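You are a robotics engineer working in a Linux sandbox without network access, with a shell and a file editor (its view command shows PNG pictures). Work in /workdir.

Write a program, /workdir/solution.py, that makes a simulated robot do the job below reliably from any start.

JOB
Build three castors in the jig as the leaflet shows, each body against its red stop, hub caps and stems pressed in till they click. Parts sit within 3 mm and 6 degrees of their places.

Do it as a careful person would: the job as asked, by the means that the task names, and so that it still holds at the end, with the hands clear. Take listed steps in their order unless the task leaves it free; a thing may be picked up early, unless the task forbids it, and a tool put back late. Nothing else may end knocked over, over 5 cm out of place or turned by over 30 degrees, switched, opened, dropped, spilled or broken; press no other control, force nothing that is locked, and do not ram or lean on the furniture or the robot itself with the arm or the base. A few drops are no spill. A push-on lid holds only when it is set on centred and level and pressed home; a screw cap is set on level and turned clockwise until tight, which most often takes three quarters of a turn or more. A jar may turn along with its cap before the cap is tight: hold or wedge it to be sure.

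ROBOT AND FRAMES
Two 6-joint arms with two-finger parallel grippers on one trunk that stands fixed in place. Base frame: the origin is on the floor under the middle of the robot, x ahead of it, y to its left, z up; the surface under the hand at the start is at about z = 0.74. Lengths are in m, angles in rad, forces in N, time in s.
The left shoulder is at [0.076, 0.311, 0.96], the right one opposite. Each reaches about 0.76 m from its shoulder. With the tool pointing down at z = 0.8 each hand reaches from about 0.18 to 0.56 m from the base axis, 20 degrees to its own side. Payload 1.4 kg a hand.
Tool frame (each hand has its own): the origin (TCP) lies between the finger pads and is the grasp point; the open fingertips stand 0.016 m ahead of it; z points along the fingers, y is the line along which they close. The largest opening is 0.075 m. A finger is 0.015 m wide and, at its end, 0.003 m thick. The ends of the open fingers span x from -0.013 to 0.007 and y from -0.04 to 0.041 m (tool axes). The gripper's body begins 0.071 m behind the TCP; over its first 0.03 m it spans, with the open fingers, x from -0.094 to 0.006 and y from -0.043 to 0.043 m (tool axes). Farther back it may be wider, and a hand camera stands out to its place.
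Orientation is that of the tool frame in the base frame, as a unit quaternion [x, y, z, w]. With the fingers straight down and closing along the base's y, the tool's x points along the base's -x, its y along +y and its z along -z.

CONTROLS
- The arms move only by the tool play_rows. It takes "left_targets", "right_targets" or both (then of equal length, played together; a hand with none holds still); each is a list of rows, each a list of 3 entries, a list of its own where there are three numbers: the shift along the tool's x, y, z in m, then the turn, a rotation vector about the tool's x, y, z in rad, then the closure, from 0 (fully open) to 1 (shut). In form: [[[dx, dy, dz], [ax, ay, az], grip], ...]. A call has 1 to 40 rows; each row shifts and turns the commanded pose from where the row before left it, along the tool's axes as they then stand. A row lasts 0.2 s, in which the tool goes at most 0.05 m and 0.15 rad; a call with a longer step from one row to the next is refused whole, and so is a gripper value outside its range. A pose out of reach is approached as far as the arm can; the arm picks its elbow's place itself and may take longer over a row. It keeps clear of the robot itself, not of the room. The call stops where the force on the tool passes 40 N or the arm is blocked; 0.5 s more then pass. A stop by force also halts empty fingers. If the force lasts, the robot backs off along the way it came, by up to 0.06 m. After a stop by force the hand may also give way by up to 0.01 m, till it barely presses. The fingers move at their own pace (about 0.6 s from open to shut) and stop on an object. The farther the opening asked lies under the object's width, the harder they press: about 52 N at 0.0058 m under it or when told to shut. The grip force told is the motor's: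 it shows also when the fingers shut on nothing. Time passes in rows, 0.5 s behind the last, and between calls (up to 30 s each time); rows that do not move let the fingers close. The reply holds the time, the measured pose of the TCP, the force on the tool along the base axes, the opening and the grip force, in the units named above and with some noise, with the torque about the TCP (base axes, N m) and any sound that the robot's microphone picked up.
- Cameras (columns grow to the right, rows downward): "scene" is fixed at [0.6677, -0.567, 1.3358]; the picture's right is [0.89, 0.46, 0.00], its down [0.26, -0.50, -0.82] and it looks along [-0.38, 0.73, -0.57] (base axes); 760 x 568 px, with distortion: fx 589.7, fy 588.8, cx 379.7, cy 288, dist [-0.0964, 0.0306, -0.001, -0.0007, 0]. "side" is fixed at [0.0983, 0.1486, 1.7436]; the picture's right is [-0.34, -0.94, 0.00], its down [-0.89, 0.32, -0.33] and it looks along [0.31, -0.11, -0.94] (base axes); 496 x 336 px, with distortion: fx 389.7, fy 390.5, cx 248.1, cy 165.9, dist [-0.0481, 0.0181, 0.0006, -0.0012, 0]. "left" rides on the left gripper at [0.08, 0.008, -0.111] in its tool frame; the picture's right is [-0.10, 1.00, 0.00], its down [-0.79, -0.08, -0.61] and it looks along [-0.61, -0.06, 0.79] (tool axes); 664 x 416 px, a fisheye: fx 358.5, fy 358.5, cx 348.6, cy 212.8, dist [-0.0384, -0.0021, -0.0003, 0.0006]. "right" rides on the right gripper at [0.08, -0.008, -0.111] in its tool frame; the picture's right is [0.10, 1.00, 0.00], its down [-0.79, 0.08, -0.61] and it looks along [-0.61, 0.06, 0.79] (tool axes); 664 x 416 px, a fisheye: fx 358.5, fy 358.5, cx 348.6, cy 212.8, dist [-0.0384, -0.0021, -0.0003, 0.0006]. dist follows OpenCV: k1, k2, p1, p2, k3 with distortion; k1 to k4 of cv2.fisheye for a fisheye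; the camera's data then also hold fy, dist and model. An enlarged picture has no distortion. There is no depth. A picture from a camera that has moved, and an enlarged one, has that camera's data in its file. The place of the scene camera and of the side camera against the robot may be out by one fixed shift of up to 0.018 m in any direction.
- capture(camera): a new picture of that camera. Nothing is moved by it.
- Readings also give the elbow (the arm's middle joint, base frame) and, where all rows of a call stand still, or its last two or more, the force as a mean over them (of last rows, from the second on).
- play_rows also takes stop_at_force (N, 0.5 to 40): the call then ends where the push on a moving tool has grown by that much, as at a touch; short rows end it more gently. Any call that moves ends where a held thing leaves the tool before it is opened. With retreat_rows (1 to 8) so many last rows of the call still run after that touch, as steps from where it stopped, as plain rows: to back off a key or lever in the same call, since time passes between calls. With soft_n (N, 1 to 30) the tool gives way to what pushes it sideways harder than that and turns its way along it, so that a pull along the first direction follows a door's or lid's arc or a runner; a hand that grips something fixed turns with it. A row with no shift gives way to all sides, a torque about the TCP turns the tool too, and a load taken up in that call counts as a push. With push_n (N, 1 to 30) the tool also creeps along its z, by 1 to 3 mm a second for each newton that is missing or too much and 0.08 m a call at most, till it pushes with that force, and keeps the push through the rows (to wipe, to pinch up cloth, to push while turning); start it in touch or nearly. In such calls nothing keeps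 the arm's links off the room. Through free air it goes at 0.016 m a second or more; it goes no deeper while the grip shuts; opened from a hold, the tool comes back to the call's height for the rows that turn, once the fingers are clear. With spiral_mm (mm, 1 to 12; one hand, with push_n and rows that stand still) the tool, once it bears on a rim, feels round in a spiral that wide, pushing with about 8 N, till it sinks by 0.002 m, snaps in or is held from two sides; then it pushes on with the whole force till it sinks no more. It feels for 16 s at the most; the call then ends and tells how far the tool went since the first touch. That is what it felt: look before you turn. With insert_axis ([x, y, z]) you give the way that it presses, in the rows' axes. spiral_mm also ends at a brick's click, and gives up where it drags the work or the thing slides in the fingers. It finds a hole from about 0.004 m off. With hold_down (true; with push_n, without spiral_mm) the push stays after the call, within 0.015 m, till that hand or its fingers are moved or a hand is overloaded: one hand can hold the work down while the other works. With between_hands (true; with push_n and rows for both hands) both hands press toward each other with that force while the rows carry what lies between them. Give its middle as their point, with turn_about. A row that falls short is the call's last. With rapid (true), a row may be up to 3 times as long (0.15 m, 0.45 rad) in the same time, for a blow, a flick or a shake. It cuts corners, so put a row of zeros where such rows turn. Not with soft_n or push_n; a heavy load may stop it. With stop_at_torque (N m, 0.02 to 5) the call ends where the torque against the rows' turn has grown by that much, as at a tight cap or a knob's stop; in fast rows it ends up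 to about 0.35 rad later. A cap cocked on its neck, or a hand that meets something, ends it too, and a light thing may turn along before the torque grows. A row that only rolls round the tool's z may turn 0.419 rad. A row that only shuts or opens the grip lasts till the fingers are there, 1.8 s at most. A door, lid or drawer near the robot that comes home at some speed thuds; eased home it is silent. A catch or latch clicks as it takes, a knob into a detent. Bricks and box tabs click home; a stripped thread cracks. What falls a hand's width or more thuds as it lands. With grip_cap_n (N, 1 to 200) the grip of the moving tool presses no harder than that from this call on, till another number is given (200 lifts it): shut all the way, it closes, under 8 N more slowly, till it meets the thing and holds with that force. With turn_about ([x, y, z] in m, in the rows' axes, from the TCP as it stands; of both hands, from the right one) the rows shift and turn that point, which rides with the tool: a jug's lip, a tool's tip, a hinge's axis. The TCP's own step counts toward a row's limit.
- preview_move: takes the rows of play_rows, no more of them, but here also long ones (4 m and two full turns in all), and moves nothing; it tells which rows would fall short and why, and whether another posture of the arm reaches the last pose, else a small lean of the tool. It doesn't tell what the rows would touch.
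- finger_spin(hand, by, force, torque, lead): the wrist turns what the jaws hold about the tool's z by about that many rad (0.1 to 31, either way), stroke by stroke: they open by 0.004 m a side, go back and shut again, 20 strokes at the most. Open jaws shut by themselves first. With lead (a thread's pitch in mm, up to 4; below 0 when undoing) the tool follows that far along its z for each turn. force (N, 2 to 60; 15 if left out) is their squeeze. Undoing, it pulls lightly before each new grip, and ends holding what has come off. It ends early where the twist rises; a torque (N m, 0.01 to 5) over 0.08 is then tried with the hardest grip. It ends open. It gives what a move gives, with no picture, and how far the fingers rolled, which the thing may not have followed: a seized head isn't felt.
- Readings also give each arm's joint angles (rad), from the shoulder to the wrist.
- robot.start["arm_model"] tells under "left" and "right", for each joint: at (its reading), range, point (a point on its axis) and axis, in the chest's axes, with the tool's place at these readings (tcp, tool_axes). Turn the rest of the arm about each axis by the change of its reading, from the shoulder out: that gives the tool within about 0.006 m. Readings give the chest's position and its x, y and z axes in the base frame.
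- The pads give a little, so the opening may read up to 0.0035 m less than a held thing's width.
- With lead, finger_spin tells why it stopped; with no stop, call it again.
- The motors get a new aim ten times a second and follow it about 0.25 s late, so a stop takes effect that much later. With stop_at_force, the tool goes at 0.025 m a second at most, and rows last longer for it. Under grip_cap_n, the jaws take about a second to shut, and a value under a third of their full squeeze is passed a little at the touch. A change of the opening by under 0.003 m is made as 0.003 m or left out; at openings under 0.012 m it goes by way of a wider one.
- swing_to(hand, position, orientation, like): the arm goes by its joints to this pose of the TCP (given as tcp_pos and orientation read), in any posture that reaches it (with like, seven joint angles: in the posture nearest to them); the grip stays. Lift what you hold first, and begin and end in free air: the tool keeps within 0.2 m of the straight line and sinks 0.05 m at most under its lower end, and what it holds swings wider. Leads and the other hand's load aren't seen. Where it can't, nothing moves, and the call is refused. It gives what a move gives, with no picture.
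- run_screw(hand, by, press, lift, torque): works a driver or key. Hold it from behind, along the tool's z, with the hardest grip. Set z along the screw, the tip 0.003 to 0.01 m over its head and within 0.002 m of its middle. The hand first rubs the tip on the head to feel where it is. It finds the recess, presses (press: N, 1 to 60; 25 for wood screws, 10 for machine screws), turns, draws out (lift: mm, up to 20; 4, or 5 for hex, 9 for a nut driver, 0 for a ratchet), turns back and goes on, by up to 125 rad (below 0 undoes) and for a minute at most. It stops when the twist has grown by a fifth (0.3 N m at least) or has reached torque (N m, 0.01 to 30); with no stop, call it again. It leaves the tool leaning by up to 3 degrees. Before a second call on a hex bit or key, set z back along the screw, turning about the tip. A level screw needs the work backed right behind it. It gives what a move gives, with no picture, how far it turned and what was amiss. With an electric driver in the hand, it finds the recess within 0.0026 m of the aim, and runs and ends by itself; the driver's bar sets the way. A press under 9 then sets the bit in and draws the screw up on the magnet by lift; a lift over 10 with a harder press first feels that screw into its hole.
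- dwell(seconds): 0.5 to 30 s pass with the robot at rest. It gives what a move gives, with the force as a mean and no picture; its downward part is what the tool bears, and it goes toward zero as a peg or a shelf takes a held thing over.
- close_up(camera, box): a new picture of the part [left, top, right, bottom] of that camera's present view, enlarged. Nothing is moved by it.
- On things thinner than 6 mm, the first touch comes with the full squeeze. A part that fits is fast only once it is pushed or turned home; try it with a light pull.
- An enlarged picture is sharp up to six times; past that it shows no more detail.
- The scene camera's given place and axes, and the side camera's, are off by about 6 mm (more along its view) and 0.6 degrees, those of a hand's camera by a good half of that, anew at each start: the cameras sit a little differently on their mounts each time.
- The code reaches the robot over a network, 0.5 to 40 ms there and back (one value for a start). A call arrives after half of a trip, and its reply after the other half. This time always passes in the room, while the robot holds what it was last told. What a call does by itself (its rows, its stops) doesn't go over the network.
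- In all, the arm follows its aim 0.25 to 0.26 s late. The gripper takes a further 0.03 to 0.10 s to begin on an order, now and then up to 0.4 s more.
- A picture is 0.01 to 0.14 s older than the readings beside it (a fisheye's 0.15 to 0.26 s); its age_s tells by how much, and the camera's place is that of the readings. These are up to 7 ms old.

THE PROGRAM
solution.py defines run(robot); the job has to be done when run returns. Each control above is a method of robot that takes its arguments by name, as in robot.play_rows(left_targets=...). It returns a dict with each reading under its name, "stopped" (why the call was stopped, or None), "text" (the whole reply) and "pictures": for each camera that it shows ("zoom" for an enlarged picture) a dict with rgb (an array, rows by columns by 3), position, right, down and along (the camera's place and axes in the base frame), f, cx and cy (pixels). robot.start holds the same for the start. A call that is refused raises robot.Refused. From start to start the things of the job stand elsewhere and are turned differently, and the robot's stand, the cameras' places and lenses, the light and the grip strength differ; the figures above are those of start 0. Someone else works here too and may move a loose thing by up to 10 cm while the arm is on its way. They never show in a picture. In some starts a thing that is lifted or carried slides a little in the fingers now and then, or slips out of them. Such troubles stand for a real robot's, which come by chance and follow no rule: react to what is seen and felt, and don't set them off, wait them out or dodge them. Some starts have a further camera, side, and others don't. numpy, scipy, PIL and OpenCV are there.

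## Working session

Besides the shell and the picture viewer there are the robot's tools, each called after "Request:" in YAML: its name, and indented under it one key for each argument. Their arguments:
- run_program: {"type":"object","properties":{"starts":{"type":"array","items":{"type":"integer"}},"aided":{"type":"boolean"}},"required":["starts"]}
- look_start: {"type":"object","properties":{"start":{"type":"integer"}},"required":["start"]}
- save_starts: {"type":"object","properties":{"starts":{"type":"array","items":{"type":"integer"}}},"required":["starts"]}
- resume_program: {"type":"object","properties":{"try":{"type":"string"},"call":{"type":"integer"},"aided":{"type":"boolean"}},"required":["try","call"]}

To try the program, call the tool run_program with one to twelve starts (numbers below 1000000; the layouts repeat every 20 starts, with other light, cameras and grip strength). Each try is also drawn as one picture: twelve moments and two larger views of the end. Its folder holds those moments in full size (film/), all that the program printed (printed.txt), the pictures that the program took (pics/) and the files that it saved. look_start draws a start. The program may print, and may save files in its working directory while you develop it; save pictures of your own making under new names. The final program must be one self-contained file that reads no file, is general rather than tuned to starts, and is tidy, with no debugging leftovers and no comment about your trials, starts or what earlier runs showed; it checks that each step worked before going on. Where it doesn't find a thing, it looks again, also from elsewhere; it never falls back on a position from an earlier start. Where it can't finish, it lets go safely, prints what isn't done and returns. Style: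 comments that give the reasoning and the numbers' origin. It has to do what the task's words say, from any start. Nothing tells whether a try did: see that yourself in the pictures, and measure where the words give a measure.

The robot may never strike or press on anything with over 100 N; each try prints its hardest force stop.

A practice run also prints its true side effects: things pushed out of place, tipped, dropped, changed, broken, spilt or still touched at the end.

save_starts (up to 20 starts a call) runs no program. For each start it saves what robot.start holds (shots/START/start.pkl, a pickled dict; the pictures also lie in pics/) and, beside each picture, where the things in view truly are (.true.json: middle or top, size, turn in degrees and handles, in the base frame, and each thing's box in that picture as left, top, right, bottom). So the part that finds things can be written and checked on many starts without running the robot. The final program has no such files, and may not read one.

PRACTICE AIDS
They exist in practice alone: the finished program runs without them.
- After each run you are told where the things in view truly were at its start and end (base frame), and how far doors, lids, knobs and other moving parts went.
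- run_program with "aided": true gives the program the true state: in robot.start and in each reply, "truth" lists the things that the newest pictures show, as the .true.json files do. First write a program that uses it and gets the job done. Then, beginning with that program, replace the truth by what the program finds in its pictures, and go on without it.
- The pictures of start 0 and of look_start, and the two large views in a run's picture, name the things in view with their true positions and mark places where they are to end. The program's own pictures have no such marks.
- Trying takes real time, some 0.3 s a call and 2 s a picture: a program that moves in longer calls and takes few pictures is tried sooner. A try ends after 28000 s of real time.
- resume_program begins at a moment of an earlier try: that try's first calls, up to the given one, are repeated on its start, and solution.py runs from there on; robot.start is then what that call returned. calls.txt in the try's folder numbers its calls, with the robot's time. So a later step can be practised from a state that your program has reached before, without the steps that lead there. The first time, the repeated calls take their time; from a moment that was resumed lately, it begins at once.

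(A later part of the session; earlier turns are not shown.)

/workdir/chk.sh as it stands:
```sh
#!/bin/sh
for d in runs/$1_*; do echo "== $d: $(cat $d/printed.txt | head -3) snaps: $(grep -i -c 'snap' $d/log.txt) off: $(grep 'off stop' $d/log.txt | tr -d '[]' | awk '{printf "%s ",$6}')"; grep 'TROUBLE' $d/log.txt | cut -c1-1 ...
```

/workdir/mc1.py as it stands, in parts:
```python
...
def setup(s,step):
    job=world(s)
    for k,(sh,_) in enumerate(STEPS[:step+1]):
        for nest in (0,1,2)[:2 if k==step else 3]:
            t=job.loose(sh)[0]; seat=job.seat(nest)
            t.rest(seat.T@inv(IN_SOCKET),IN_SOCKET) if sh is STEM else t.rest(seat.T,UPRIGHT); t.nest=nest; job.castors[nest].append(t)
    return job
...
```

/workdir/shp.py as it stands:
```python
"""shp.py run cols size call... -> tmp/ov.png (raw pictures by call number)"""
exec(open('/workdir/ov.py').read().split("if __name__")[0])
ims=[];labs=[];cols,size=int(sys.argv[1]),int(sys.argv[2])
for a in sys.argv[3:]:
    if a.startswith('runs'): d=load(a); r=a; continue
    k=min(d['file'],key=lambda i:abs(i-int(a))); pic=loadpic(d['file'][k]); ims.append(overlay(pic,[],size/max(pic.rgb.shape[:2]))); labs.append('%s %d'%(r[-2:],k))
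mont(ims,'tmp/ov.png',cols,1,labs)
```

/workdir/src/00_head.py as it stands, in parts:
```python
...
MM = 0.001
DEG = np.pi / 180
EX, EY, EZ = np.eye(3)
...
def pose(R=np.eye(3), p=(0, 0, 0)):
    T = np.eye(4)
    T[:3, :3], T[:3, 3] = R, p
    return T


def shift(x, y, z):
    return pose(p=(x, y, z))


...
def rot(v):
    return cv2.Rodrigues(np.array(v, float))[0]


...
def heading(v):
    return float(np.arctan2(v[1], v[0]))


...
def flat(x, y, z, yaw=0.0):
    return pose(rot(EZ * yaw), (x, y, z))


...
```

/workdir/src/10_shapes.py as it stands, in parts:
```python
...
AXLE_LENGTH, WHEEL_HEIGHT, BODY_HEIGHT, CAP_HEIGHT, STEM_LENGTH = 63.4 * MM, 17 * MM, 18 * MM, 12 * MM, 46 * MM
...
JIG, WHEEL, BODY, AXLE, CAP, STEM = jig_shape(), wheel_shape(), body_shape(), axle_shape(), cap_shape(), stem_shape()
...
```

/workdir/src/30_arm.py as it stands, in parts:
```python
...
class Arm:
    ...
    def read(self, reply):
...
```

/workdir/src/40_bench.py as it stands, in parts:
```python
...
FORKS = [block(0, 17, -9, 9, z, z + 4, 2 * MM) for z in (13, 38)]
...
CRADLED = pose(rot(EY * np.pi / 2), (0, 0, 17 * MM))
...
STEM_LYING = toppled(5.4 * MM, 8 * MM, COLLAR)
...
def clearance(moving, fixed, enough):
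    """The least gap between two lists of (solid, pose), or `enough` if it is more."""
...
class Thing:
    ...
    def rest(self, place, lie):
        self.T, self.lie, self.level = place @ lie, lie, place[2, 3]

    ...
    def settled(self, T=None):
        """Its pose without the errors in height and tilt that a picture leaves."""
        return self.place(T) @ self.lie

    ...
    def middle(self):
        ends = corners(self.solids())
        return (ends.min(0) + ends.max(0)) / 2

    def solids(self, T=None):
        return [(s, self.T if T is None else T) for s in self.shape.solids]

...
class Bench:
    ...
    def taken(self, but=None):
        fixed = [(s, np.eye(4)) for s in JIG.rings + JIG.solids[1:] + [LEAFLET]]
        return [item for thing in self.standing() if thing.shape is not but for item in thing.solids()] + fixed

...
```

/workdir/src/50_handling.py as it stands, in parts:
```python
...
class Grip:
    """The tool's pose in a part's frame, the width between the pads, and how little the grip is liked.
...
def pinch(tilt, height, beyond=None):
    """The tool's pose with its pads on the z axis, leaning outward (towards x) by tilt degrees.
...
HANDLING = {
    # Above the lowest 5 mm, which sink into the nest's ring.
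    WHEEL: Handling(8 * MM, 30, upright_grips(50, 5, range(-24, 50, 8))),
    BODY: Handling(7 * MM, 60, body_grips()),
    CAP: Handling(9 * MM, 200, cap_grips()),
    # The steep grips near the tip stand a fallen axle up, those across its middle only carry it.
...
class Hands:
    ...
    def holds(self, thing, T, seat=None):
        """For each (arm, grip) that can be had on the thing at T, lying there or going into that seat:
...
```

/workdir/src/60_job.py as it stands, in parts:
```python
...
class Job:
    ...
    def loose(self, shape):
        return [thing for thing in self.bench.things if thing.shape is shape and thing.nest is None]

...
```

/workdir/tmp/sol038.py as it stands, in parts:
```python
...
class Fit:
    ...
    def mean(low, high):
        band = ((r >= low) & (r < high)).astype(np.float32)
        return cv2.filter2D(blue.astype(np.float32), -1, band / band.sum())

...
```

Request:
run_program:
  starts: [166,167,168,169,170,171,172,173,174,175,176,177]

```text
start 166: the program ran to its end; ended at 1342 s after 663 calls; force stops 0; side effects: none; picture: runs/050_start166/film.png
truly, at the start (base frame, m): castor axle middle [0.276, -0.034, 0.78], turned 12.0 degrees; castor wheel middle [0.314, 0.521, 0.757], turned -90.0 degrees; castor wheel middle [0.314, 0.441, 0.757], turned -90.0 degrees; castor body middle [0.324, 0.044, 0.758], turned -90.0 degrees; castor axle middle [0.394, -0.029, 0.78], turned -90.0 degrees; castor wheel middle [0.394, 0.521, 0.757], turned -90.0 degrees; castor wheel middle [0.394, 0.441, 0.757], turned -90.0 degrees; castor body middle [0.414, 0.044, 0.758], turned -90.0 degrees; castor axle middle [0.36, -0.105, 0.747], turned -5.0 degrees; castor wheel middle [0.491, 0.546, 0.757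], turned 62.0 degrees; castor wheel middle [0.474, 0.441, 0.757], turned -90.0 degrees; castor body middle [0.504, 0.044, 0.758], turned -90.0 degrees; hub cap middle [0.564, 0.296, 0.755], turned -90.0 degrees; castor stem middle [0.556, 0.512, 0.766], turned -90.0 degrees; hub cap middle [0.564, 0.236, 0.755], turned -90.0 degrees; castor stem middle [0.556, 0.457, 0.766], turned -90.0 degrees
truly, at the end (base frame, m): castor axle middle [0.434, 0.161, 0.79], turned 51.0 degrees; castor wheel middle [0.435, 0.251, 0.77], turned -174.0 degrees; castor wheel middle [0.434, 0.341, 0.77], turned -161.0 degrees; castor body middle [0.424, 0.334, 0.788], turned -90.0 degrees; castor axle middle [0.435, 0.251, 0.79], turned -53.0 degrees; castor wheel middle [0.435, 0.161, 0.806], turned -149.0 degrees; castor wheel middle [0.435, 0.161, 0.77], turned -173.0 degrees; castor body middle [0.424, 0.154, 0.788], turned -89.0 degrees; castor wheel middle [0.434, 0.341, 0.805], turned 50.0 degrees; castor wheel middle [0.435, 0.251, 0.805], turned -134.0 degrees; castor body middle [0.425, 0.244, 0.788], turned -91.0 degrees; hub cap middle [0.434, 0.161, 0.821], turned -113.0 degrees; castor stem middle [0.56, 0.52, 0.757], turned -176.0 degrees; hub cap middle [0.435, 0.251, 0.821], turned -88.0 degrees; castor stem middle [0.392, 0.228, 0.788], turned -91.0 degrees; hub cap middle [0.434, 0.341, 0.821], turned -64.0 degrees
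Not done: castor 3 lacks its stem and all after it: the stem cannot be taken hold of

start 167: the program ran to its end; ended at 1359 s after 766 calls; force stops 0; side effects: none; picture: runs/050_start167/film.png
truly, at the start (base frame, m): castor axle middle [0.351, -0.122, 0.78], turned 161.0 degrees; castor wheel middle [0.314, 0.45, 0.757], turned -90.0 degrees; castor wheel middle [0.314, 0.37, 0.757], turned -90.0 degrees; castor body middle [0.324, -0.027, 0.758], turned -90.0 degrees; castor axle middle [0.535, -0.097, 0.78], turned 138.0 degrees; castor wheel middle [0.394, 0.45, 0.757], turned -90.0 degrees; castor wheel middle [0.394, 0.37, 0.757], turned -90.0 degrees; castor body middle [0.414, -0.027, 0.758], turned -90.0 degrees; castor axle middle [0.286, -0.176, 0.747], turned -14.0 degrees; castor wheel middle [0.474, 0.45, 0.757], turned -90.0 degrees; castor wheel middle [0.474, 0.37, 0.757], turned -90.0 degrees; castor body middle [0.504, -0.027, 0.758], turned -90.0 degrees; hub cap middle [0.564, 0.225, 0.755], turned -90.0 degrees; castor stem middle [0.556, 0.441, 0.766], turned -90.0 degrees; hub cap middle [0.564, 0.165, 0.755], turned -90.0 degrees; castor stem middle [0.556, 0.386, 0.766], turned -90.0 degrees
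truly, at the end (base frame, m): castor axle middle [0.435, 0.181, 0.79], turned -162.0 degrees; castor wheel middle [0.435, 0.271, 0.77], turned -175.0 degrees; castor wheel middle [0.435, 0.271, 0.805], turned -137.0 degrees; castor body middle [0.424, 0.264, 0.788], turned -89.0 degrees; castor wheel middle [0.435, 0.09, 0.77], turned -173.0 degrees; castor wheel middle [0.434, 0.181, 0.77], turned -162.0 degrees; castor body middle [0.425, 0.084, 0.788], turned -91.0 degrees; castor axle middle [0.435, 0.271, 0.79], turned 169.0 degrees; castor wheel middle [0.435, 0.18, 0.805], turned -139.0 degrees; castor wheel middle [0.435, 0.091, 0.805], turned -138.0 degrees; castor body middle [0.425, 0.173, 0.788], turned -90.0 degrees; hub cap middle [0.435, 0.091, 0.821], turned -112.0 degrees; castor stem middle [0.391, 0.248, 0.788], turned -89.0 degrees; hub cap middle [0.435, 0.181, 0.821], turned -102.0 degrees; castor stem middle [0.391, 0.158, 0.788], turned -91.0 degrees; hub cap middle [0.435, 0.271, 0.821], turned -92.0 degrees

start 168: the program ran to its end; ended at 945 s after 560 calls; force stops 0; side effects: none; picture: runs/050_start168/film.png
truly, at the start (base frame, m): castor axle middle [0.324, -0.17, 0.78], turned -90.0 degrees; castor wheel middle [0.29, 0.366, 0.757], turned 42.0 degrees; castor wheel middle [0.298, 0.228, 0.757], turned 58.0 degrees; castor body middle [0.324, -0.097, 0.758], turned -90.0 degrees; castor axle middle [0.277, 0.033, 0.78], turned 28.0 degrees; castor wheel middle [0.394, 0.38, 0.757], turned -90.0 degrees; castor wheel middle [0.394, 0.3, 0.757], turned -90.0 degrees; castor body middle [0.414, -0.097, 0.758], turned -90.0 degrees; castor axle middle [0.359, -0.196, 0.78], turned 99.0 degrees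; castor wheel middle [0.474, 0.38, 0.757], turned -90.0 degrees; castor wheel middle [0.474, 0.3, 0.757], turned -90.0 degrees; castor body middle [0.504, -0.097, 0.758], turned -90.0 degrees; hub cap middle [0.564, 0.155, 0.755], turned -90.0 degrees; castor stem middle [0.556, 0.37, 0.766], turned -90.0 degrees; hub cap middle [0.564, 0.095, 0.755], turned -90.0 degrees; castor stem middle [0.556, 0.315, 0.766], turned -90.0 degrees
truly, at the end (base frame, m): castor axle middle [0.435, 0.11, 0.79], turned -55.0 degrees; castor wheel middle [0.435, 0.2, 0.805], turned -20.0 degrees; castor wheel middle [0.435, 0.11, 0.805], turned 81.0 degrees; castor body middle [0.425, 0.193, 0.788], turned -91.0 degrees; castor axle middle [0.435, 0.02, 0.79], turned 54.0 degrees; castor wheel middle [0.435, 0.02, 0.77], turned -160.0 degrees; castor wheel middle [0.435, 0.11, 0.77], turned -152.0 degrees; castor body middle [0.425, 0.103, 0.788], turned -91.0 degrees; castor axle middle [0.435, 0.2, 0.79], turned 146.0 degrees; castor wheel middle [0.435, 0.02, 0.805], turned -139.0 degrees; castor wheel middle [0.435, 0.2, 0.77], turned -150.0 degrees; castor body middle [0.425, 0.012, 0.788], turned -90.0 degrees; hub cap middle [0.435, 0.02, 0.821], turned -114.0 degrees; castor stem middle [0.392, 0.178, 0.788], turned -91.0 degrees; hub cap middle [0.435, 0.11, 0.821], turned -90.0 degrees; castor stem middle [0.392, 0.088, 0.788], turned -91.0 degrees

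start 169: the program ran to its end; ended at 1065 s after 651 calls; force stops 0; side effects: none; picture: runs/050_start169/film.png
truly, at the start (base frame, m): castor axle middle [0.287, -0.12, 0.78], turned -79.0 degrees; castor wheel middle [0.314, 0.45, 0.757], turned -90.0 degrees; castor wheel middle [0.296, 0.341, 0.757], turned 24.0 degrees; castor body middle [0.324, -0.027, 0.758], turned -90.0 degrees; castor axle middle [0.535, -0.122, 0.78], turned -147.0 degrees; castor wheel middle [0.394, 0.45, 0.757], turned -90.0 degrees; castor wheel middle [0.394, 0.37, 0.757], turned -90.0 degrees; castor body middle [0.414, -0.027, 0.758], turned -90.0 degrees; castor axle middle [0.59, -0.056, 0.78], turned -65.0 degrees; castor wheel middle [0.474, 0.45, 0.757], turned -90.0 degrees; castor wheel middle [0.474, 0.37, 0.757], turned -90.0 degrees; castor body middle [0.504, -0.027, 0.758], turned -90.0 degrees; hub cap middle [0.564, 0.225, 0.755], turned -90.0 degrees; castor stem middle [0.556, 0.441, 0.766], turned -90.0 degrees; hub cap middle [0.564, 0.165, 0.755], turned -90.0 degrees; castor stem middle [0.556, 0.386, 0.766], turned -90.0 degrees
truly, at the end (base frame, m): castor axle middle [0.435, 0.091, 0.79], turned -43.0 degrees; castor wheel middle [0.435, 0.271, 0.77], turned -162.0 degrees; castor wheel middle [0.435, 0.27, 0.805], turned -12.0 degrees; castor body middle [0.425, 0.264, 0.788], turned -91.0 degrees; castor axle middle [0.435, 0.181, 0.79], turned -123.0 degrees; castor wheel middle [0.435, 0.181, 0.77], turned -175.0 degrees; castor wheel middle [0.434, 0.091, 0.77], turned -162.0 degrees; castor body middle [0.425, 0.084, 0.788], turned -90.0 degrees; castor axle middle [0.435, 0.271, 0.79], turned -19.0 degrees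; castor wheel middle [0.435, 0.18, 0.805], turned -125.0 degrees; castor wheel middle [0.435, 0.091, 0.805], turned -126.0 degrees; castor body middle [0.425, 0.173, 0.788], turned -90.0 degrees; hub cap middle [0.435, 0.091, 0.821], turned -102.0 degrees; castor stem middle [0.392, 0.158, 0.788], turned -90.0 degrees; hub cap middle [0.435, 0.181, 0.821], turned -89.0 degrees; castor stem middle [0.392, 0.248, 0.788], turned -91.0 degrees

start 170: the program ran to its end; ended at 953 s after 593 calls; force stops 0; side effects: none; picture: runs/050_start170/film.png
truly, at the start (base frame, m): castor axle middle [0.338, 0.02, 0.78], turned -82.0 degrees; castor wheel middle [0.33, 0.445, 0.757], turned -63.0 degrees; castor wheel middle [0.35, 0.335, 0.757], turned -90.0 degrees; castor body middle [0.36, -0.062, 0.758], turned -90.0 degrees; castor axle middle [0.314, -0.154, 0.78], turned -69.0 degrees; castor wheel middle [0.43, 0.415, 0.757], turned -90.0 degrees; castor wheel middle [0.43, 0.335, 0.757], turned -90.0 degrees; castor body middle [0.45, -0.062, 0.758], turned -90.0 degrees; castor axle middle [0.366, -0.158, 0.78], turned 132.0 degrees; castor wheel middle [0.51, 0.415, 0.757], turned -90.0 degrees; castor wheel middle [0.51, 0.335, 0.757], turned -90.0 degrees; castor body middle [0.54, -0.062, 0.758], turned -90.0 degrees; hub cap middle [0.6, 0.19, 0.755], turned -90.0 degrees; castor stem middle [0.592, 0.406, 0.766], turned -90.0 degrees; hub cap middle [0.6, 0.13, 0.755], turned -90.0 degrees; castor stem middle [0.592, 0.351, 0.766], turned -90.0 degrees
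truly, at the end (base frame, m): castor axle middle [0.47, 0.055, 0.79], turned -68.0 degrees; castor wheel middle [0.47, 0.235, 0.77], turned -147.0 degrees; castor wheel middle [0.47, 0.145, 0.806], turned -114.0 degrees; castor body middle [0.46, 0.137, 0.788], turned -90.0 degrees; castor axle middle [0.47, 0.145, 0.79], turned -35.0 degrees; castor wheel middle [0.47, 0.145, 0.77], turned -162.0 degrees; castor wheel middle [0.47, 0.055, 0.77], turned -150.0 degrees; castor body middle [0.46, 0.048, 0.788], turned -89.0 degrees; castor axle middle [0.47, 0.235, 0.79], turned 179.0 degrees; castor wheel middle [0.471, 0.235, 0.805], turned -115.0 degrees; castor wheel middle [0.47, 0.055, 0.805], turned -127.0 degrees; castor body middle [0.461, 0.228, 0.788], turned -91.0 degrees; hub cap middle [0.47, 0.055, 0.821], turned -78.0 degrees; castor stem middle [0.427, 0.121, 0.788], turned -90.0 degrees; hub cap middle [0.47, 0.145, 0.821], turned -54.0 degrees; castor stem middle [0.427, 0.032, 0.788], turned -89.0 degrees

start 171: the program ran to its end; ended at 1060 s after 659 calls; force stops 0; side effects: none; picture: runs/050_start171/film.png
truly, at the start (base frame, m): castor axle middle [0.266, 0.017, 0.78], turned -14.0 degrees; castor wheel middle [0.314, 0.45, 0.757], turned -90.0 degrees; castor wheel middle [0.334, 0.323, 0.757], turned -144.0 degrees; castor body middle [0.324, -0.027, 0.758], turned -90.0 degrees; castor axle middle [0.532, -0.105, 0.78], turned -162.0 degrees; castor wheel middle [0.617, 0.479, 0.757], turned 11.0 degrees; castor wheel middle [0.394, 0.37, 0.757], turned -90.0 degrees; castor body middle [0.414, -0.027, 0.758], turned -90.0 degrees; castor axle middle [0.281, 0.061, 0.78], turned -155.0 degrees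; castor wheel middle [0.502, 0.472, 0.757], turned 140.0 degrees; castor wheel middle [0.474, 0.37, 0.757], turned -90.0 degrees; castor body middle [0.504, -0.027, 0.758], turned -90.0 degrees; hub cap middle [0.564, 0.225, 0.755], turned -90.0 degrees; castor stem middle [0.556, 0.441, 0.766], turned -90.0 degrees; hub cap middle [0.564, 0.165, 0.755], turned -90.0 degrees; castor stem middle [0.556, 0.386, 0.766], turned -90.0 degrees
truly, at the end (base frame, m): castor axle middle [0.434, 0.091, 0.79], turned 24.0 degrees; castor wheel middle [0.434, 0.09, 0.77], turned 162.0 degrees; castor wheel middle [0.435, 0.271, 0.77], turned 157.0 degrees; castor body middle [0.424, 0.264, 0.788], turned -90.0 degrees; castor axle middle [0.435, 0.271, 0.79], turned -121.0 degrees; castor wheel middle [0.435, 0.271, 0.805], turned -11.0 degrees; castor wheel middle [0.434, 0.181, 0.77], turned -158.0 degrees; castor body middle [0.424, 0.084, 0.788], turned -90.0 degrees; castor axle middle [0.434, 0.181, 0.79], turned -117.0 degrees; castor wheel middle [0.434, 0.181, 0.806], turned 105.0 degrees; castor wheel middle [0.434, 0.091, 0.805], turned -127.0 degrees; castor body middle [0.424, 0.174, 0.788], turned -89.0 degrees; hub cap middle [0.434, 0.091, 0.821], turned -101.0 degrees; castor stem middle [0.391, 0.248, 0.788], turned -90.0 degrees; hub cap middle [0.434, 0.181, 0.821], turned -89.0 degrees; castor stem middle [0.391, 0.157, 0.788], turned -89.0 degrees

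start 172: the program ran to its end; ended at 989 s after 620 calls; force stops 0; side effects: none; picture: runs/050_start172/film.png
truly, at the start (base frame, m): castor axle middle [0.333, -0.132, 0.78], turned 136.0 degrees; castor wheel middle [0.35, 0.415, 0.757], turned -90.0 degrees; castor wheel middle [0.35, 0.335, 0.757], turned -90.0 degrees; castor body middle [0.36, -0.062, 0.758], turned -90.0 degrees; castor axle middle [0.549, -0.165, 0.78], turned 152.0 degrees; castor wheel middle [0.43, 0.415, 0.757], turned -90.0 degrees; castor wheel middle [0.43, 0.335, 0.757], turned -90.0 degrees; castor body middle [0.45, -0.062, 0.758], turned -90.0 degrees; castor axle middle [0.342, 0.019, 0.78], turned 72.0 degrees; castor wheel middle [0.51, 0.415, 0.757], turned -90.0 degrees; castor wheel middle [0.51, 0.335, 0.757], turned -90.0 degrees; castor body middle [0.54, -0.062, 0.758], turned -90.0 degrees; hub cap middle [0.6, 0.19, 0.755], turned -90.0 degrees; castor stem middle [0.592, 0.406, 0.766], turned -90.0 degrees; hub cap middle [0.6, 0.13, 0.755], turned -90.0 degrees; castor stem middle [0.592, 0.351, 0.766], turned -90.0 degrees
truly, at the end (base frame, m): castor axle middle [0.47, 0.145, 0.79], turned 168.0 degrees; castor wheel middle [0.47, 0.235, 0.77], turned -163.0 degrees; castor wheel middle [0.47, 0.145, 0.805], turned -129.0 degrees; castor body middle [0.46, 0.138, 0.788], turned -90.0 degrees; castor axle middle [0.47, 0.235, 0.79], turned -173.0 degrees; castor wheel middle [0.47, 0.145, 0.77], turned -162.0 degrees; castor wheel middle [0.47, 0.055, 0.77], turned -145.0 degrees; castor body middle [0.46, 0.049, 0.788], turned -90.0 degrees; castor axle middle [0.47, 0.055, 0.79], turned 97.0 degrees; castor wheel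 middle [0.47, 0.235, 0.805], turned -113.0 degrees; castor wheel middle [0.47, 0.056, 0.805], turned -118.0 degrees; castor body middle [0.46, 0.228, 0.788], turned -90.0 degrees; hub cap middle [0.47, 0.055, 0.821], turned -78.0 degrees; castor stem middle [0.427, 0.212, 0.788], turned -90.0 degrees; hub cap middle [0.47, 0.145, 0.821], turned -58.0 degrees; castor stem middle [0.427, 0.032, 0.788], turned -90.0 degrees

start 173: the program ran to its end; ended at 940 s after 578 calls; force stops 0; side effects: none; picture: runs/050_start173/film.png
truly, at the start (base frame, m): castor axle middle [0.367, -0.158, 0.78], turned 176.0 degrees; castor wheel middle [0.323, 0.424, 0.757], turned 6.0 degrees; castor wheel middle [0.25, 0.336, 0.757], turned 136.0 degrees; castor body middle [0.289, -0.062, 0.758], turned -90.0 degrees; castor axle middle [0.517, -0.165, 0.78], turned 151.0 degrees; castor wheel middle [0.615, 0.436, 0.757], turned -5.0 degrees; castor wheel middle [0.359, 0.335, 0.757], turned -90.0 degrees; castor body middle [0.379, -0.062, 0.758], turned -90.0 degrees; castor axle middle [0.569, -0.096, 0.78], turned -107.0 degrees; castor wheel middle [0.439, 0.415, 0.757], turned -90.0 degrees; castor wheel middle [0.439, 0.335, 0.757], turned -90.0 degrees; castor body middle [0.469, -0.062, 0.758], turned -90.0 degrees; hub cap middle [0.529, 0.19, 0.755], turned -90.0 degrees; castor stem middle [0.521, 0.406, 0.766], turned -90.0 degrees; hub cap middle [0.529, 0.13, 0.755], turned -90.0 degrees; castor stem middle [0.521, 0.351, 0.766], turned -90.0 degrees
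truly, at the end (base frame, m): castor wheel middle [0.399, 0.055, 0.805], turned -55.0 degrees; castor wheel middle [0.399, 0.146, 0.806], turned 52.0 degrees; castor body middle [0.389, 0.228, 0.788], turned -91.0 degrees; castor axle middle [0.399, 0.146, 0.79], turned -171.0 degrees; castor wheel middle [0.4, 0.235, 0.805], turned -29.0 degrees; castor wheel middle [0.399, 0.235, 0.77], turned -151.0 degrees; castor body middle [0.389, 0.048, 0.788], turned -91.0 degrees; castor axle middle [0.399, 0.235, 0.79], turned -69.0 degrees; castor wheel middle [0.399, 0.146, 0.77], turned -162.0 degrees; castor wheel middle [0.399, 0.055, 0.77], turned -149.0 degrees; castor body middle [0.389, 0.139, 0.788], turned -90.0 degrees; hub cap middle [0.399, 0.055, 0.821], turned -113.0 degrees; castor stem middle [0.356, 0.212, 0.788], turned -91.0 degrees; hub cap middle [0.399, 0.146, 0.821], turned -91.0 degrees; castor stem middle [0.356, 0.123, 0.788], turned -90.0 degrees; hub cap middle [0.399, 0.235, 0.821], turned -90.0 degrees

start 174: the program ran to its end; ended at 1183 s after 685 calls; force stops 0; side effects: none; picture: runs/050_start174/film.png
truly, at the start (base frame, m): castor axle middle [0.708, 0.016, 0.78], turned 8.0 degrees; castor wheel middle [0.362, 0.496, 0.757], turned 10.0 degrees; castor wheel middle [0.21, 0.184, 0.757], turned -45.0 degrees; castor body middle [0.498, -0.089, 0.758], turned -45.0 degrees; castor axle middle [0.362, -0.033, 0.78], turned 124.0 degrees; castor wheel middle [0.21, 0.297, 0.757], turned -45.0 degrees; castor wheel middle [0.267, 0.241, 0.757], turned -45.0 degrees; castor body middle [0.562, -0.026, 0.758], turned -45.0 degrees; castor axle middle [0.513, -0.181, 0.78], turned -17.0 degrees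; castor wheel middle [0.267, 0.354, 0.757], turned -45.0 degrees; castor wheel middle [0.324, 0.297, 0.757], turned -45.0 degrees; castor body middle [0.626, 0.038, 0.758], turned -45.0 degrees; hub cap middle [0.49, 0.258, 0.755], turned -45.0 degrees; castor stem middle [0.332, 0.405, 0.766], turned -45.0 degrees; hub cap middle [0.532, 0.216, 0.755], turned -45.0 degrees; castor stem middle [0.371, 0.366, 0.766], turned -45.0 degrees
truly, at the end (base frame, m): castor axle middle [0.366, 0.199, 0.79], turned 69.0 degrees; castor wheel middle [0.493, 0.072, 0.77], turned -50.0 degrees; castor wheel middle [0.43, 0.135, 0.805], turned -150.0 degrees; castor body middle [0.491, 0.059, 0.788], turned -44.0 degrees; castor axle middle [0.493, 0.072, 0.79], turned 146.0 degrees; castor wheel middle [0.367, 0.199, 0.805], turned 11.0 degrees; castor wheel middle [0.366, 0.199, 0.77], turned -8.0 degrees; castor body middle [0.428, 0.123, 0.788], turned -45.0 degrees; castor axle middle [0.43, 0.135, 0.79], turned 19.0 degrees; castor wheel middle [0.493, 0.072, 0.805], turned -141.0 degrees; castor wheel middle [0.429, 0.135, 0.77], turned -57.0 degrees; castor body middle [0.364, 0.187, 0.788], turned -46.0 degrees; hub cap middle [0.493, 0.072, 0.821], turned -70.0 degrees; castor stem middle [0.416, 0.088, 0.788], turned -45.0 degrees; hub cap middle [0.43, 0.135, 0.821], turned -57.0 degrees; castor stem middle [0.479, 0.025, 0.788], turned -44.0 degrees

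start 175: the program ran to its end; ended at 972 s after 595 calls; force stops 0; side effects: none; picture: runs/050_start175/film.png
truly, at the start (base frame, m): castor axle middle [0.505, -0.132, 0.78], turned 106.0 degrees; castor wheel middle [0.279, 0.415, 0.757], turned -90.0 degrees; castor wheel middle [0.279, 0.335, 0.757], turned -90.0 degrees; castor body middle [0.289, -0.062, 0.758], turned -90.0 degrees; castor axle middle [0.308, -0.146, 0.78], turned -27.0 degrees; castor wheel middle [0.359, 0.415, 0.757], turned -90.0 degrees; castor wheel middle [0.359, 0.335, 0.757], turned -90.0 degrees; castor body middle [0.379, -0.062, 0.758], turned -90.0 degrees; castor axle middle [0.233, 0.03, 0.78], turned 174.0 degrees; castor wheel middle [0.465, 0.447, 0.757], turned -144.0 degrees; castor wheel middle [0.439, 0.335, 0.757], turned -90.0 degrees; castor body middle [0.469, -0.062, 0.758], turned -90.0 degrees; hub cap middle [0.529, 0.19, 0.755], turned -90.0 degrees; castor stem middle [0.521, 0.406, 0.766], turned -90.0 degrees; hub cap middle [0.529, 0.13, 0.755], turned -90.0 degrees; castor stem middle [0.521, 0.351, 0.766], turned -90.0 degrees
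truly, at the end (base frame, m): castor axle middle [0.399, 0.235, 0.79], turned 139.0 degrees; castor wheel middle [0.399, 0.146, 0.805], turned -173.0 degrees; castor wheel middle [0.399, 0.235, 0.805], turned -152.0 degrees; castor body middle [0.39, 0.227, 0.788], turned -90.0 degrees; castor axle middle [0.399, 0.055, 0.79], turned -2.0 degrees; castor wheel middle [0.399, 0.145, 0.77], turned -174.0 degrees; castor wheel middle [0.399, 0.235, 0.77], turned -150.0 degrees; castor body middle [0.389, 0.048, 0.788], turned -91.0 degrees; castor axle middle [0.399, 0.145, 0.79], turned -174.0 degrees; castor wheel middle [0.4, 0.055, 0.805], turned 154.0 degrees; castor wheel middle [0.399, 0.055, 0.77], turned -161.0 degrees; castor body middle [0.389, 0.139, 0.788], turned -90.0 degrees; hub cap middle [0.399, 0.055, 0.821], turned -113.0 degrees; castor stem middle [0.356, 0.123, 0.788], turned -90.0 degrees; hub cap middle [0.399, 0.145, 0.821], turned -91.0 degrees; castor stem middle [0.356, 0.212, 0.788], turned -90.0 degrees

start 176: the program ran to its end; ended at 1180 s after 676 calls; force stops 0; side effects: none; picture: runs/050_start176/film.png
truly, at the start (base frame, m): castor axle middle [0.298, -0.139, 0.747], turned 3.0 degrees; castor wheel middle [0.279, 0.486, 0.757], turned -90.0 degrees; castor wheel middle [0.279, 0.406, 0.757], turned -90.0 degrees; castor body middle [0.289, 0.009, 0.758], turned -90.0 degrees; castor axle middle [0.523, -0.091, 0.78], turned -66.0 degrees; castor wheel middle [0.359, 0.486, 0.757], turned -90.0 degrees; castor wheel middle [0.359, 0.406, 0.757], turned -90.0 degrees; castor body middle [0.379, 0.009, 0.758], turned -90.0 degrees; castor axle middle [0.472, -0.086, 0.78], turned -151.0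 degrees; castor wheel middle [0.439, 0.486, 0.757], turned -90.0 degrees; castor wheel middle [0.439, 0.406, 0.757], turned -90.0 degrees; castor body middle [0.469, 0.009, 0.758], turned -90.0 degrees; hub cap middle [0.529, 0.261, 0.755], turned -90.0 degrees; castor stem middle [0.521, 0.476, 0.766], turned -90.0 degrees; hub cap middle [0.529, 0.201, 0.755], turned -90.0 degrees; castor stem middle [0.521, 0.421, 0.766], turned -90.0 degrees
truly, at the end (base frame, m): castor axle middle [0.4, 0.306, 0.79], turned 71.0 degrees; castor wheel middle [0.399, 0.306, 0.77], turned 173.0 degrees; castor wheel middle [0.399, 0.306, 0.805], turned -137.0 degrees; castor body middle [0.389, 0.299, 0.788], turned -90.0 degrees; castor axle middle [0.399, 0.216, 0.79], turned -44.0 degrees; castor wheel middle [0.399, 0.126, 0.77], turned 176.0 degrees; castor wheel middle [0.4, 0.216, 0.77], turned -163.0 degrees; castor body middle [0.389, 0.119, 0.788], turned -89.0 degrees; castor axle middle [0.399, 0.126, 0.79], turned -125.0 degrees; castor wheel middle [0.399, 0.216, 0.806], turned -125.0 degrees; castor wheel middle [0.399, 0.126, 0.806], turned -126.0 degrees; castor body middle [0.389, 0.209, 0.788], turned -89.0 degrees; hub cap middle [0.399, 0.126, 0.821], turned -115.0 degrees; castor stem middle [0.356, 0.283, 0.788], turned -90.0 degrees; hub cap middle [0.399, 0.216, 0.821], turned -89.0 degrees; castor stem middle [0.356, 0.193, 0.788], turned -89.0 degrees

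start 177: the program ran to its end; ended at 1209 s after 686 calls; force stops 0; side effects: none; picture: runs/050_start177/film.png
truly, at the start (base frame, m): castor axle middle [0.236, -0.034, 0.78], turned 81.0 degrees; castor wheel middle [0.279, 0.486, 0.757], turned -90.0 degrees; castor wheel middle [0.279, 0.406, 0.757], turned -90.0 degrees; castor body middle [0.289, 0.009, 0.758], turned -90.0 degrees; castor axle middle [0.497, -0.138, 0.747], turned 161.0 degrees; castor wheel middle [0.359, 0.486, 0.757], turned -90.0 degrees; castor wheel middle [0.359, 0.406, 0.757], turned -90.0 degrees; castor body middle [0.379, 0.009, 0.758], turned -90.0 degrees; castor axle middle [0.257, -0.09, 0.78], turned 61.0 degrees; castor wheel middle [0.439, 0.486, 0.757], turned -90.0 degrees; castor wheel middle [0.439, 0.406, 0.757], turned -90.0 degrees; castor body middle [0.469, 0.009, 0.758], turned -90.0 degrees; hub cap middle [0.529, 0.261, 0.755], turned -90.0 degrees; castor stem middle [0.521, 0.476, 0.766], turned -90.0 degrees; hub cap middle [0.529, 0.201, 0.755], turned -90.0 degrees; castor stem middle [0.521, 0.421, 0.766], turned -90.0 degrees
truly, at the end (base frame, m): castor axle middle [0.399, 0.216, 0.79], turned 123.0 degrees; castor wheel middle [0.399, 0.306, 0.77], turned -174.0 degrees; castor wheel middle [0.399, 0.306, 0.805], turned -138.0 degrees; castor body middle [0.389, 0.299, 0.788], turned -89.0 degrees; castor wheel middle [0.399, 0.126, 0.77], turned -174.0 degrees; castor wheel middle [0.399, 0.216, 0.77], turned -157.0 degrees; castor body middle [0.389, 0.119, 0.788], turned -90.0 degrees; castor axle middle [0.399, 0.126, 0.79], turned 100.0 degrees; castor wheel middle [0.399, 0.216, 0.806], turned -167.0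 degrees; castor wheel middle [0.399, 0.126, 0.805], turned -126.0 degrees; castor body middle [0.389, 0.209, 0.788], turned -90.0 degrees; hub cap middle [0.399, 0.126, 0.821], turned -103.0 degrees; castor stem middle [0.356, 0.283, 0.788], turned -89.0 degrees; hub cap middle [0.399, 0.216, 0.821], turned -98.0 degrees; castor stem middle [0.356, 0.193, 0.788], turned -90.0 degrees; hub cap middle [0.399, 0.306, 0.821], turned -78.0 degrees
```

```bash
cd /workdir; ./chk.sh 050; grep -n 'TROUBLE\|ways stem\|DONE stem\|dislodge\|detour\|stereo\|confirm stem\|candidate stem\|guess' runs/050_start166/log.txt | tail -50 | cut -c1-150
```

```text
== runs/050_start166: Not done: castor 3 lacks its stem and all after it: the stem cannot be taken hold of snaps: 5 off: 2.08 -0.36 -0.06 
316 TROUBLE Lost('the wheel is not where it was')
553 TROUBLE Stopped('stopped in row 9 (left hand): the held thing left the tool; the commanded pose is now the
566 TROUBLE Lost('the stem cannot be taken hold of')
571 TROUBLE Lost('the stem cannot be taken hold of')
576 TROUBLE Lost('the stem cannot be taken hold of')
581 TROUBLE Lost('the stem cannot be taken hold of')
586 TROUBLE Lost('the stem cannot be taken hold of')
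604 TROUBLE Lost('the stem cannot be taken hold of')
609 TROUBLE Lost('the stem cannot be taken hold of')
614 TROUBLE Lost('the stem cannot be taken hold of')
619 TROUBLE Lost('the stem cannot be taken hold of')
637 TROUBLE Lost('the stem cannot be taken hold of')
642 TROUBLE Lost('the stem cannot be taken hold of')
== runs/050_start167:  snaps: 6 off: 1.04 0.36 1.77 0.13 
329 TROUBLE Lost('the cap is not where it was')
== runs/050_start168:  snaps: 6 off: -0.09 0.9 1.16 
== runs/050_start169:  snaps: 6 off: 0.7 0.19 0.79 
 95 TROUBLE Trouble('the fingers do not get round the axle')
== runs/050_start170:  snaps: 6 off: 1.45 0.07 -0.49 0.99 
== runs/050_start171:  snaps: 6 off: 1.75 1.33 0.98 2.15 -0.3 1.77 1.06 
117 TROUBLE Lost('the wheel is not where it was')
== runs/050_start172:  snaps: 6 off: 2.78 0.39 0.07 -0.04 
337 TROUBLE Lost('the stem is not where it was')
== runs/050_start173:  snaps: 6 off: 0.96 1.97 1.18 0.03 
== runs/050_start174:  snaps: 6 off: 2.8 0.38 0.03 0.7 
102 TROUBLE Trouble('the fingers do not get round the axle')
350 TROUBLE Lost('the wheel is not where it was')
358 TROUBLE Lost('the wheel is not where it was')
366 TROUBLE Lost('the wheel is not where it was')
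375 TROUBLE Stopped('right hand out of reach, approached as far as the arm can')
395 TROUBLE Lost('the wheel is not where it was')
403 TROUBLE Lost('the wheel is not where it was')
== runs/050_start175:  snaps: 6 off: 1.01 1.93 0.48 -0.45 
522 TROUBLE Lost('the stem is not where it was')
== runs/050_start176:  snaps: 6 off: 2.17 -0.08 1.79 -0.13 2.08 0.19 
== runs/050_start177:  snaps: 6 off: 0.66 4.04 2.76 0.35 1.49 -0.27 
1891:618 candidate stem 0.22 0.01 [ 50. 318.  -3.] 0.00
1894:618 candidate stem 0.21 0.29 [-23. 280.   5.] 60.00
1897:618 candidate stem 0.21 0.30 [127. 278.   5.] 72.00
1900:618 candidate stem 0.20 0.02 [171. 321.  -3.] 180.00
1904:619 confirm stem 0.72 [117. 292.   6.]
1905:619 ways stem 2 inf None 1
1906:619 dislodge 0 False
1907:619 ways stem 2 inf None 1
1908:619 dislodge 0 True
1909:619 TROUBLE Lost('the stem cannot be taken hold of')
1914:623 candidate stem 0.22 0.31 [105. 207.  17.] 0.00
1917:623 candidate stem 0.21 0.25 [107. 259.  17.] 0.00
1920:623 candidate stem 0.20 0.38 [-38. 309.  17.] 0.00
1929:626 confirm stem 0.01 [-38. 309.  17.]
1981:627 guess 0.05 [ 16.05 311.44  -4.59] [-0.89 -0.01  0.45]
1990:630 confirm stem 0.23 [105. 207.  17.]
2042:631 guess 0.42 [144.1  200.91   0.36] [-0.63  0.15  0.76]
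2115:634 stereo 0.16 0.11 0.21 [123.62 205.74   9.66] [-0.98 -0.08  0.2 ] False
2118:634 candidate stem 0.46 0.58 [120. 292.   4.] -69.41
2121:634 candidate stem 0.26 0.11 [237. 307.   5.] -177.71
2124:634 candidate stem 0.24 0.07 [262. 307.   6.] -176.96
2127:634 candidate stem 0.23 0.27 [119. 278.   5.] 90.00
2130:634 candidate stem 0.23 0.33 [148. 207.   5.] -174.00
2133:634 candidate stem 0.22 0.13 [220. 306.   6.] 176.34
2136:634 candidate stem 0.22 0.09 [108. 307.   5.] 180.00
2140:637 confirm stem 0.69 [117. 291.   5.]
2141:637 ways stem 2 inf None 1
2142:637 dislodge 0 False
2143:637 ways stem 2 inf None 1
2144:637 dislodge 0 True
2145:637 TROUBLE Lost('the stem cannot be taken hold of')
2151:641 candidate stem 0.23 0.23 [108. 256.  17.] 0.00
2154:641 candidate stem 0.21 0.08 [178. 306.  17.] 0.00
2157:641 candidate stem 0.21 0.07 [143. 306.  17.] 0.00
2160:641 candidate stem 0.21 0.23 [105. 211.  17.] 0.00
2163:641 candidate stem 0.21 0.10 [203. 306.  17.] 0.00
2166:641 candidate stem 0.20 0.28 [ 88. 261.  17.] 0.00
2169:641 candidate stem 0.44 0.61 [123. 293.   5.] -70.08
2172:641 candidate stem 0.25 0.05 [211. 306.   5.] 180.00
2175:641 candidate stem 0.25 0.01 [238. 306.   5.] 180.00
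2178:641 candidate stem 0.24 0.00 [178. 311.   5.] 180.00
2181:641 candidate stem 0.24 0.16 [117. 310.   5.] -90.00
2184:641 candidate stem 0.24 0.06 [258. 306.   5.] 180.00
2187:641 candidate stem 0.23 0.32 [148. 211.   5.] -168.00
2191:642 confirm stem 0.66 [117. 290.   5.]
2192:642 ways stem 2 inf None 1
2193:642 dislodge 0 False
2194:642 ways stem 2 inf None 1
2195:642 dislodge 0 True
2196:642 TROUBLE Lost('the stem cannot be taken hold of')
```

```bash
cd /workdir; sed -n '/^553 TROUBLE/,/^566 TROUBLE/p' runs/050_start166/log.txt | grep -v '   fit\|   jig' | cut -c1-130 | head -30; grep -n '^5[34][0-9] \|^55[0-3] ' runs/050_start166/log.txt | grep -v '   fit\|   jig' | cut -c1-150 | tail; python3 shp.py 2 600 runs/050_start166 619 642
```

```text
553 TROUBLE Stopped('stopped in row 9 (left hand): the held thing left the tool; the commanded pose is now the measured one')
555 landed [  0.13   7.1  -12.08   9.4    0.18   0.08]
559 candidate stem 0.22 0.23 [106. 208.  17.] 0.00
559 candidate stem 0.22 0.20 [106. 153.  17.] 0.00
559 candidate stem 0.21 0.38 [-42. 150.  17.] 0.00
559 candidate stem 0.20 0.05 [161. 305.  17.] 0.00
560 landed [ 1.7  -5.2  14.07 -9.23  1.34 -3.73]
562 confirm stem 0.05 [-42. 150.  17.]
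563 guess 0.10 [  2.7  139.15   5.09] [-0.97  0.02  0.24]
563 candidate stem 0.45 0.58 [123. 293.   5.] -69.34
563 candidate stem 0.25 0.05 [199. 308.   5.] 180.00
563 candidate stem 0.25 0.38 [-39. 140.   5.] 6.00
563 candidate stem 0.23 0.01 [239. 305.   5.] 180.00
563 candidate stem 0.23 0.32 [145. 195.   5.] 162.00
563 candidate stem 0.23 0.00 [  2. 145.   5.] -18.00
563 candidate stem 0.23 0.06 [179. 308.   5.] 180.00
563 candidate stem 0.22 0.38 [ -0. 102.  16.] 78.00
563 candidate stem 0.22 0.17 [147. 144.   5.] 144.00
564 landed [ -0.01  -4.86  18.11 -11.81  -5.39  -2.28]
566 confirm stem 0.69 [117. 291.   5.]
566 ways stem 2 inf None 1
566 dislodge 0 False
566 ways stem 2 inf None 1
566 dislodge 0 True
566 TROUBLE Lost('the stem cannot be taken hold of')
1168:538 clamped 56.00 52.00 5
1169:542 DONE stem 1 949.30
1170:542 ways stem 2 1.30 left 1
1175:546 landed [ -0.12  10.02 -15.67  12.87  -1.12   0.84]
1178:547 pick miss [ 0.85 -1.45 -1.01] [ 0.25  0.25 -0.02]
1181:549 pick miss [-0.12  1.15  0.47] [ 0.1   0.15 -0.16]
1182:551 shut 9.50 52.00
1183:553 STOPPED stopped in row 9 (left hand): the held thing left the tool; the commanded pose is now the measured one
1184:553 TEXT stopped in row 9 (left hand): the held thing left the tool; the commanded pose is now the measured one
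1185:553 TROUBLE Stopped('stopped in row 9 (left hand): the held thing left the tool; the commanded pose is now the measured one')
```

View /workdir/tmp/ov.png

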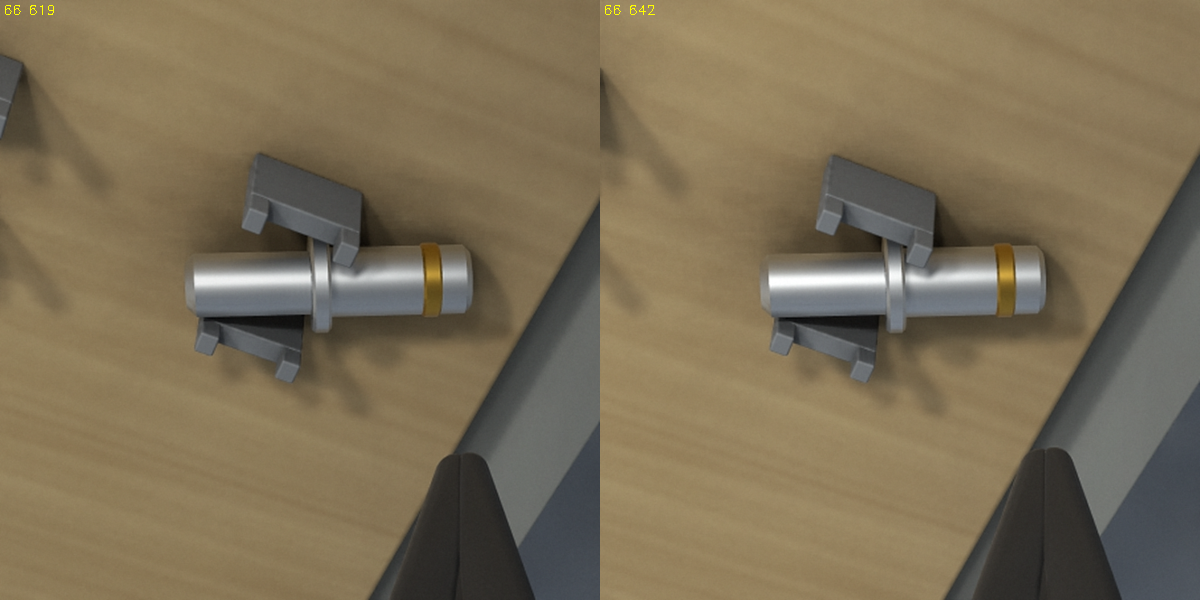

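```bash
cd /workdir; cat plan3.py | head -40; cat > mc2.py <<'EOF'
exec(open("/workdir/mc1.py").read().rsplit("if __name__",1)[0])
level = pose(rot(-EY * np.pi / 2))
base=HANDLING[STEM]
ends=[Grip(shift(0,0,STEM_LENGTH/2) @ level @ flat(0,0,0,way) @ pinch(tilt,-3,6+min(abs(tilt),20)/10),46,4,fit=False) for way in (np.pi/2,-np.pi/2) for tilt in (-20,0,15,30,45)]
for s in map(int,sys.argv[1:]):
  job=setup(s,5); H=job.hands
  forks=[(f,flat(.099,y,0)@CRADLED) for f in FORKS for y in(.151,.206,.261)]
  job.bench.fixtures+=forks
  t=job.loose(STEM)[0]; rng=np.random.default_rng(0)
  cases=[flat(.117,.291,0,-69*DEG)]
  while len(cases)<60:
    T=flat(rng.uniform(.06,.17),rng.uniform(.13,.30),0,rng.uniform(-np.pi,np.pi))@shift(-.023,0,0)
    if clearance(t.solids(T@STEM_LYING),forks+job.bench.taken()[:0]+[(s_,np.eye(4)) for s_ in JIG.solids],1*MM)>=0.2*MM: cases.append(T)
  res=[]
  for T in cases:
    t.rest(T,STEM_LYING); r=[]
    for g in (base.grips,base.grips+ends):
      HANDLING[STEM]=base._replace(grips=g)
      for hem in (False,True):
        t.hemmed_in=hem; r.append(len(H.holds(t,t.settled())))
    res.append(r)
    if r[3]==0 or len(res)==1: print((t.middle()[:2]*1e3).round(),round(heading(T[:3,0])/DEG),r,flush=True)
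  print(s,(np.array(res)>0).mean(0),flush=True)
EOF
(timeout 550 python3 mc2.py 6 > tmp/a.txt &  timeout 550 python3 mc2.py 1 13 > tmp/b.txt; wait); cat tmp/a.txt tmp/b.txt
```

```text
"""plan3.py layout : planner on odd lies"""
exec(open('/workdir/world.py').read())
def note(*a): pass
NAMES={id(v):k for k,v in list(globals().items()) if isinstance(v,np.ndarray) and v.shape==(4,4)}
def case(s,shape,step,T,lie):
    job=world(s); H=job.hands; out=[]
    def pick(thing,way): H.working=way.arm; H.cur=thing; H.take=way.take
    def set_down(arm,tool,place,lie):
        t=H.cur; out.append('[%s ->%s %s yaw%.0f tilt %.0f/%.0f]'%(arm.side[0],(place[:2,3]*1e3).round().astype(int),NAMES.get(id(lie)),heading(place[:3,0])/DEG,np.arccos(-H.take[2,2])/DEG,np.arccos(-tool[2,2])/DEG)); t.rest(place,lie)
    H.pick,H.set_down=pick,set_down; H.working=job.arms[0]; t0=time.time()
    for k,(sh,_) in enumerate(STEPS[:step+1]):
        for nest in (0,1,2)[:2 if k==step else 3]:
            t=job.loose(sh)[0]; seat=job.seat(nest)
            t.rest(seat.T@inv(IN_SOCKET),IN_SOCKET) if sh is STEM else t.rest(seat.T,UPRIGHT); t.nest=nest; job.castors[nest].append(t)
    t=job.loose(shape)[0]; t.rest(T,lie)
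    if shape is STEM: job.bench.fixtures+=[(f,flat(.1,y,0)@CRADLED) for f in FORKS for y in(.151,.206,.261)]
    try: t,w=job.choose(shape,2); out.append('%s%.1f'%(w.arm.side[0],w.cost))
    except Trouble as e: out.append('FAIL')
    print(s,shape.name,(T[:2,3]*1e3).round(),'%.0f'%(heading(T[:3,0])/DEG),' '.join(out),' %.0fs'%(time.time()-t0),flush=True)
if __name__=='__main__':
  rng=np.random.default_rng(1)
  for s in map(int,sys.argv[2:]):
    if sys.argv[1]=='body':
        for xy in ((-.09,-.03),(.04,-.19),(.095,.0)): case(s,BODY,2,flat(*xy,0,rng.uniform(-3,3)),BODY_FLIPPED)
    if sys.argv[1]=='cap':
        for xy in ((-.087,-.07),(.079,.007)): case(s,CAP,4,flat(*xy,0,rng.uniform(-3,3)),CAP_FLIPPED)
        case(s,CAP,4,flat(.11,.03,0,rng.uniform(-3,3)),CAP_ON_SIDE)
    if sys.argv[1]=='stem':
        case(s,STEM,5,flat(.0955,.151,0),pose(rot(EY*45*DEG),EZ*3.9*MM))
        for xy in ((-.09,.08),(.085,.1)): case(s,STEM,5,flat(*xy,0,rng.uniform(-3,3)),STEM_LYING)
[125. 270.] -69 [0, 0, 2, 2]
[149. 225.] -76 [0, 0, 0, 0]
6 [0.8   0.833 0.95  0.983]
[125. 270.] -69 [0, 0, 2, 2]
[149. 225.] -76 [0, 0, 0, 0]
[114. 296.] 99 [0, 0, 0, 0]
1 [0.75  0.8   0.933 0.967]
[125. 270.] -69 [20, 14, 24, 18]
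13 [0.95 1.   1.   1.  ]
```

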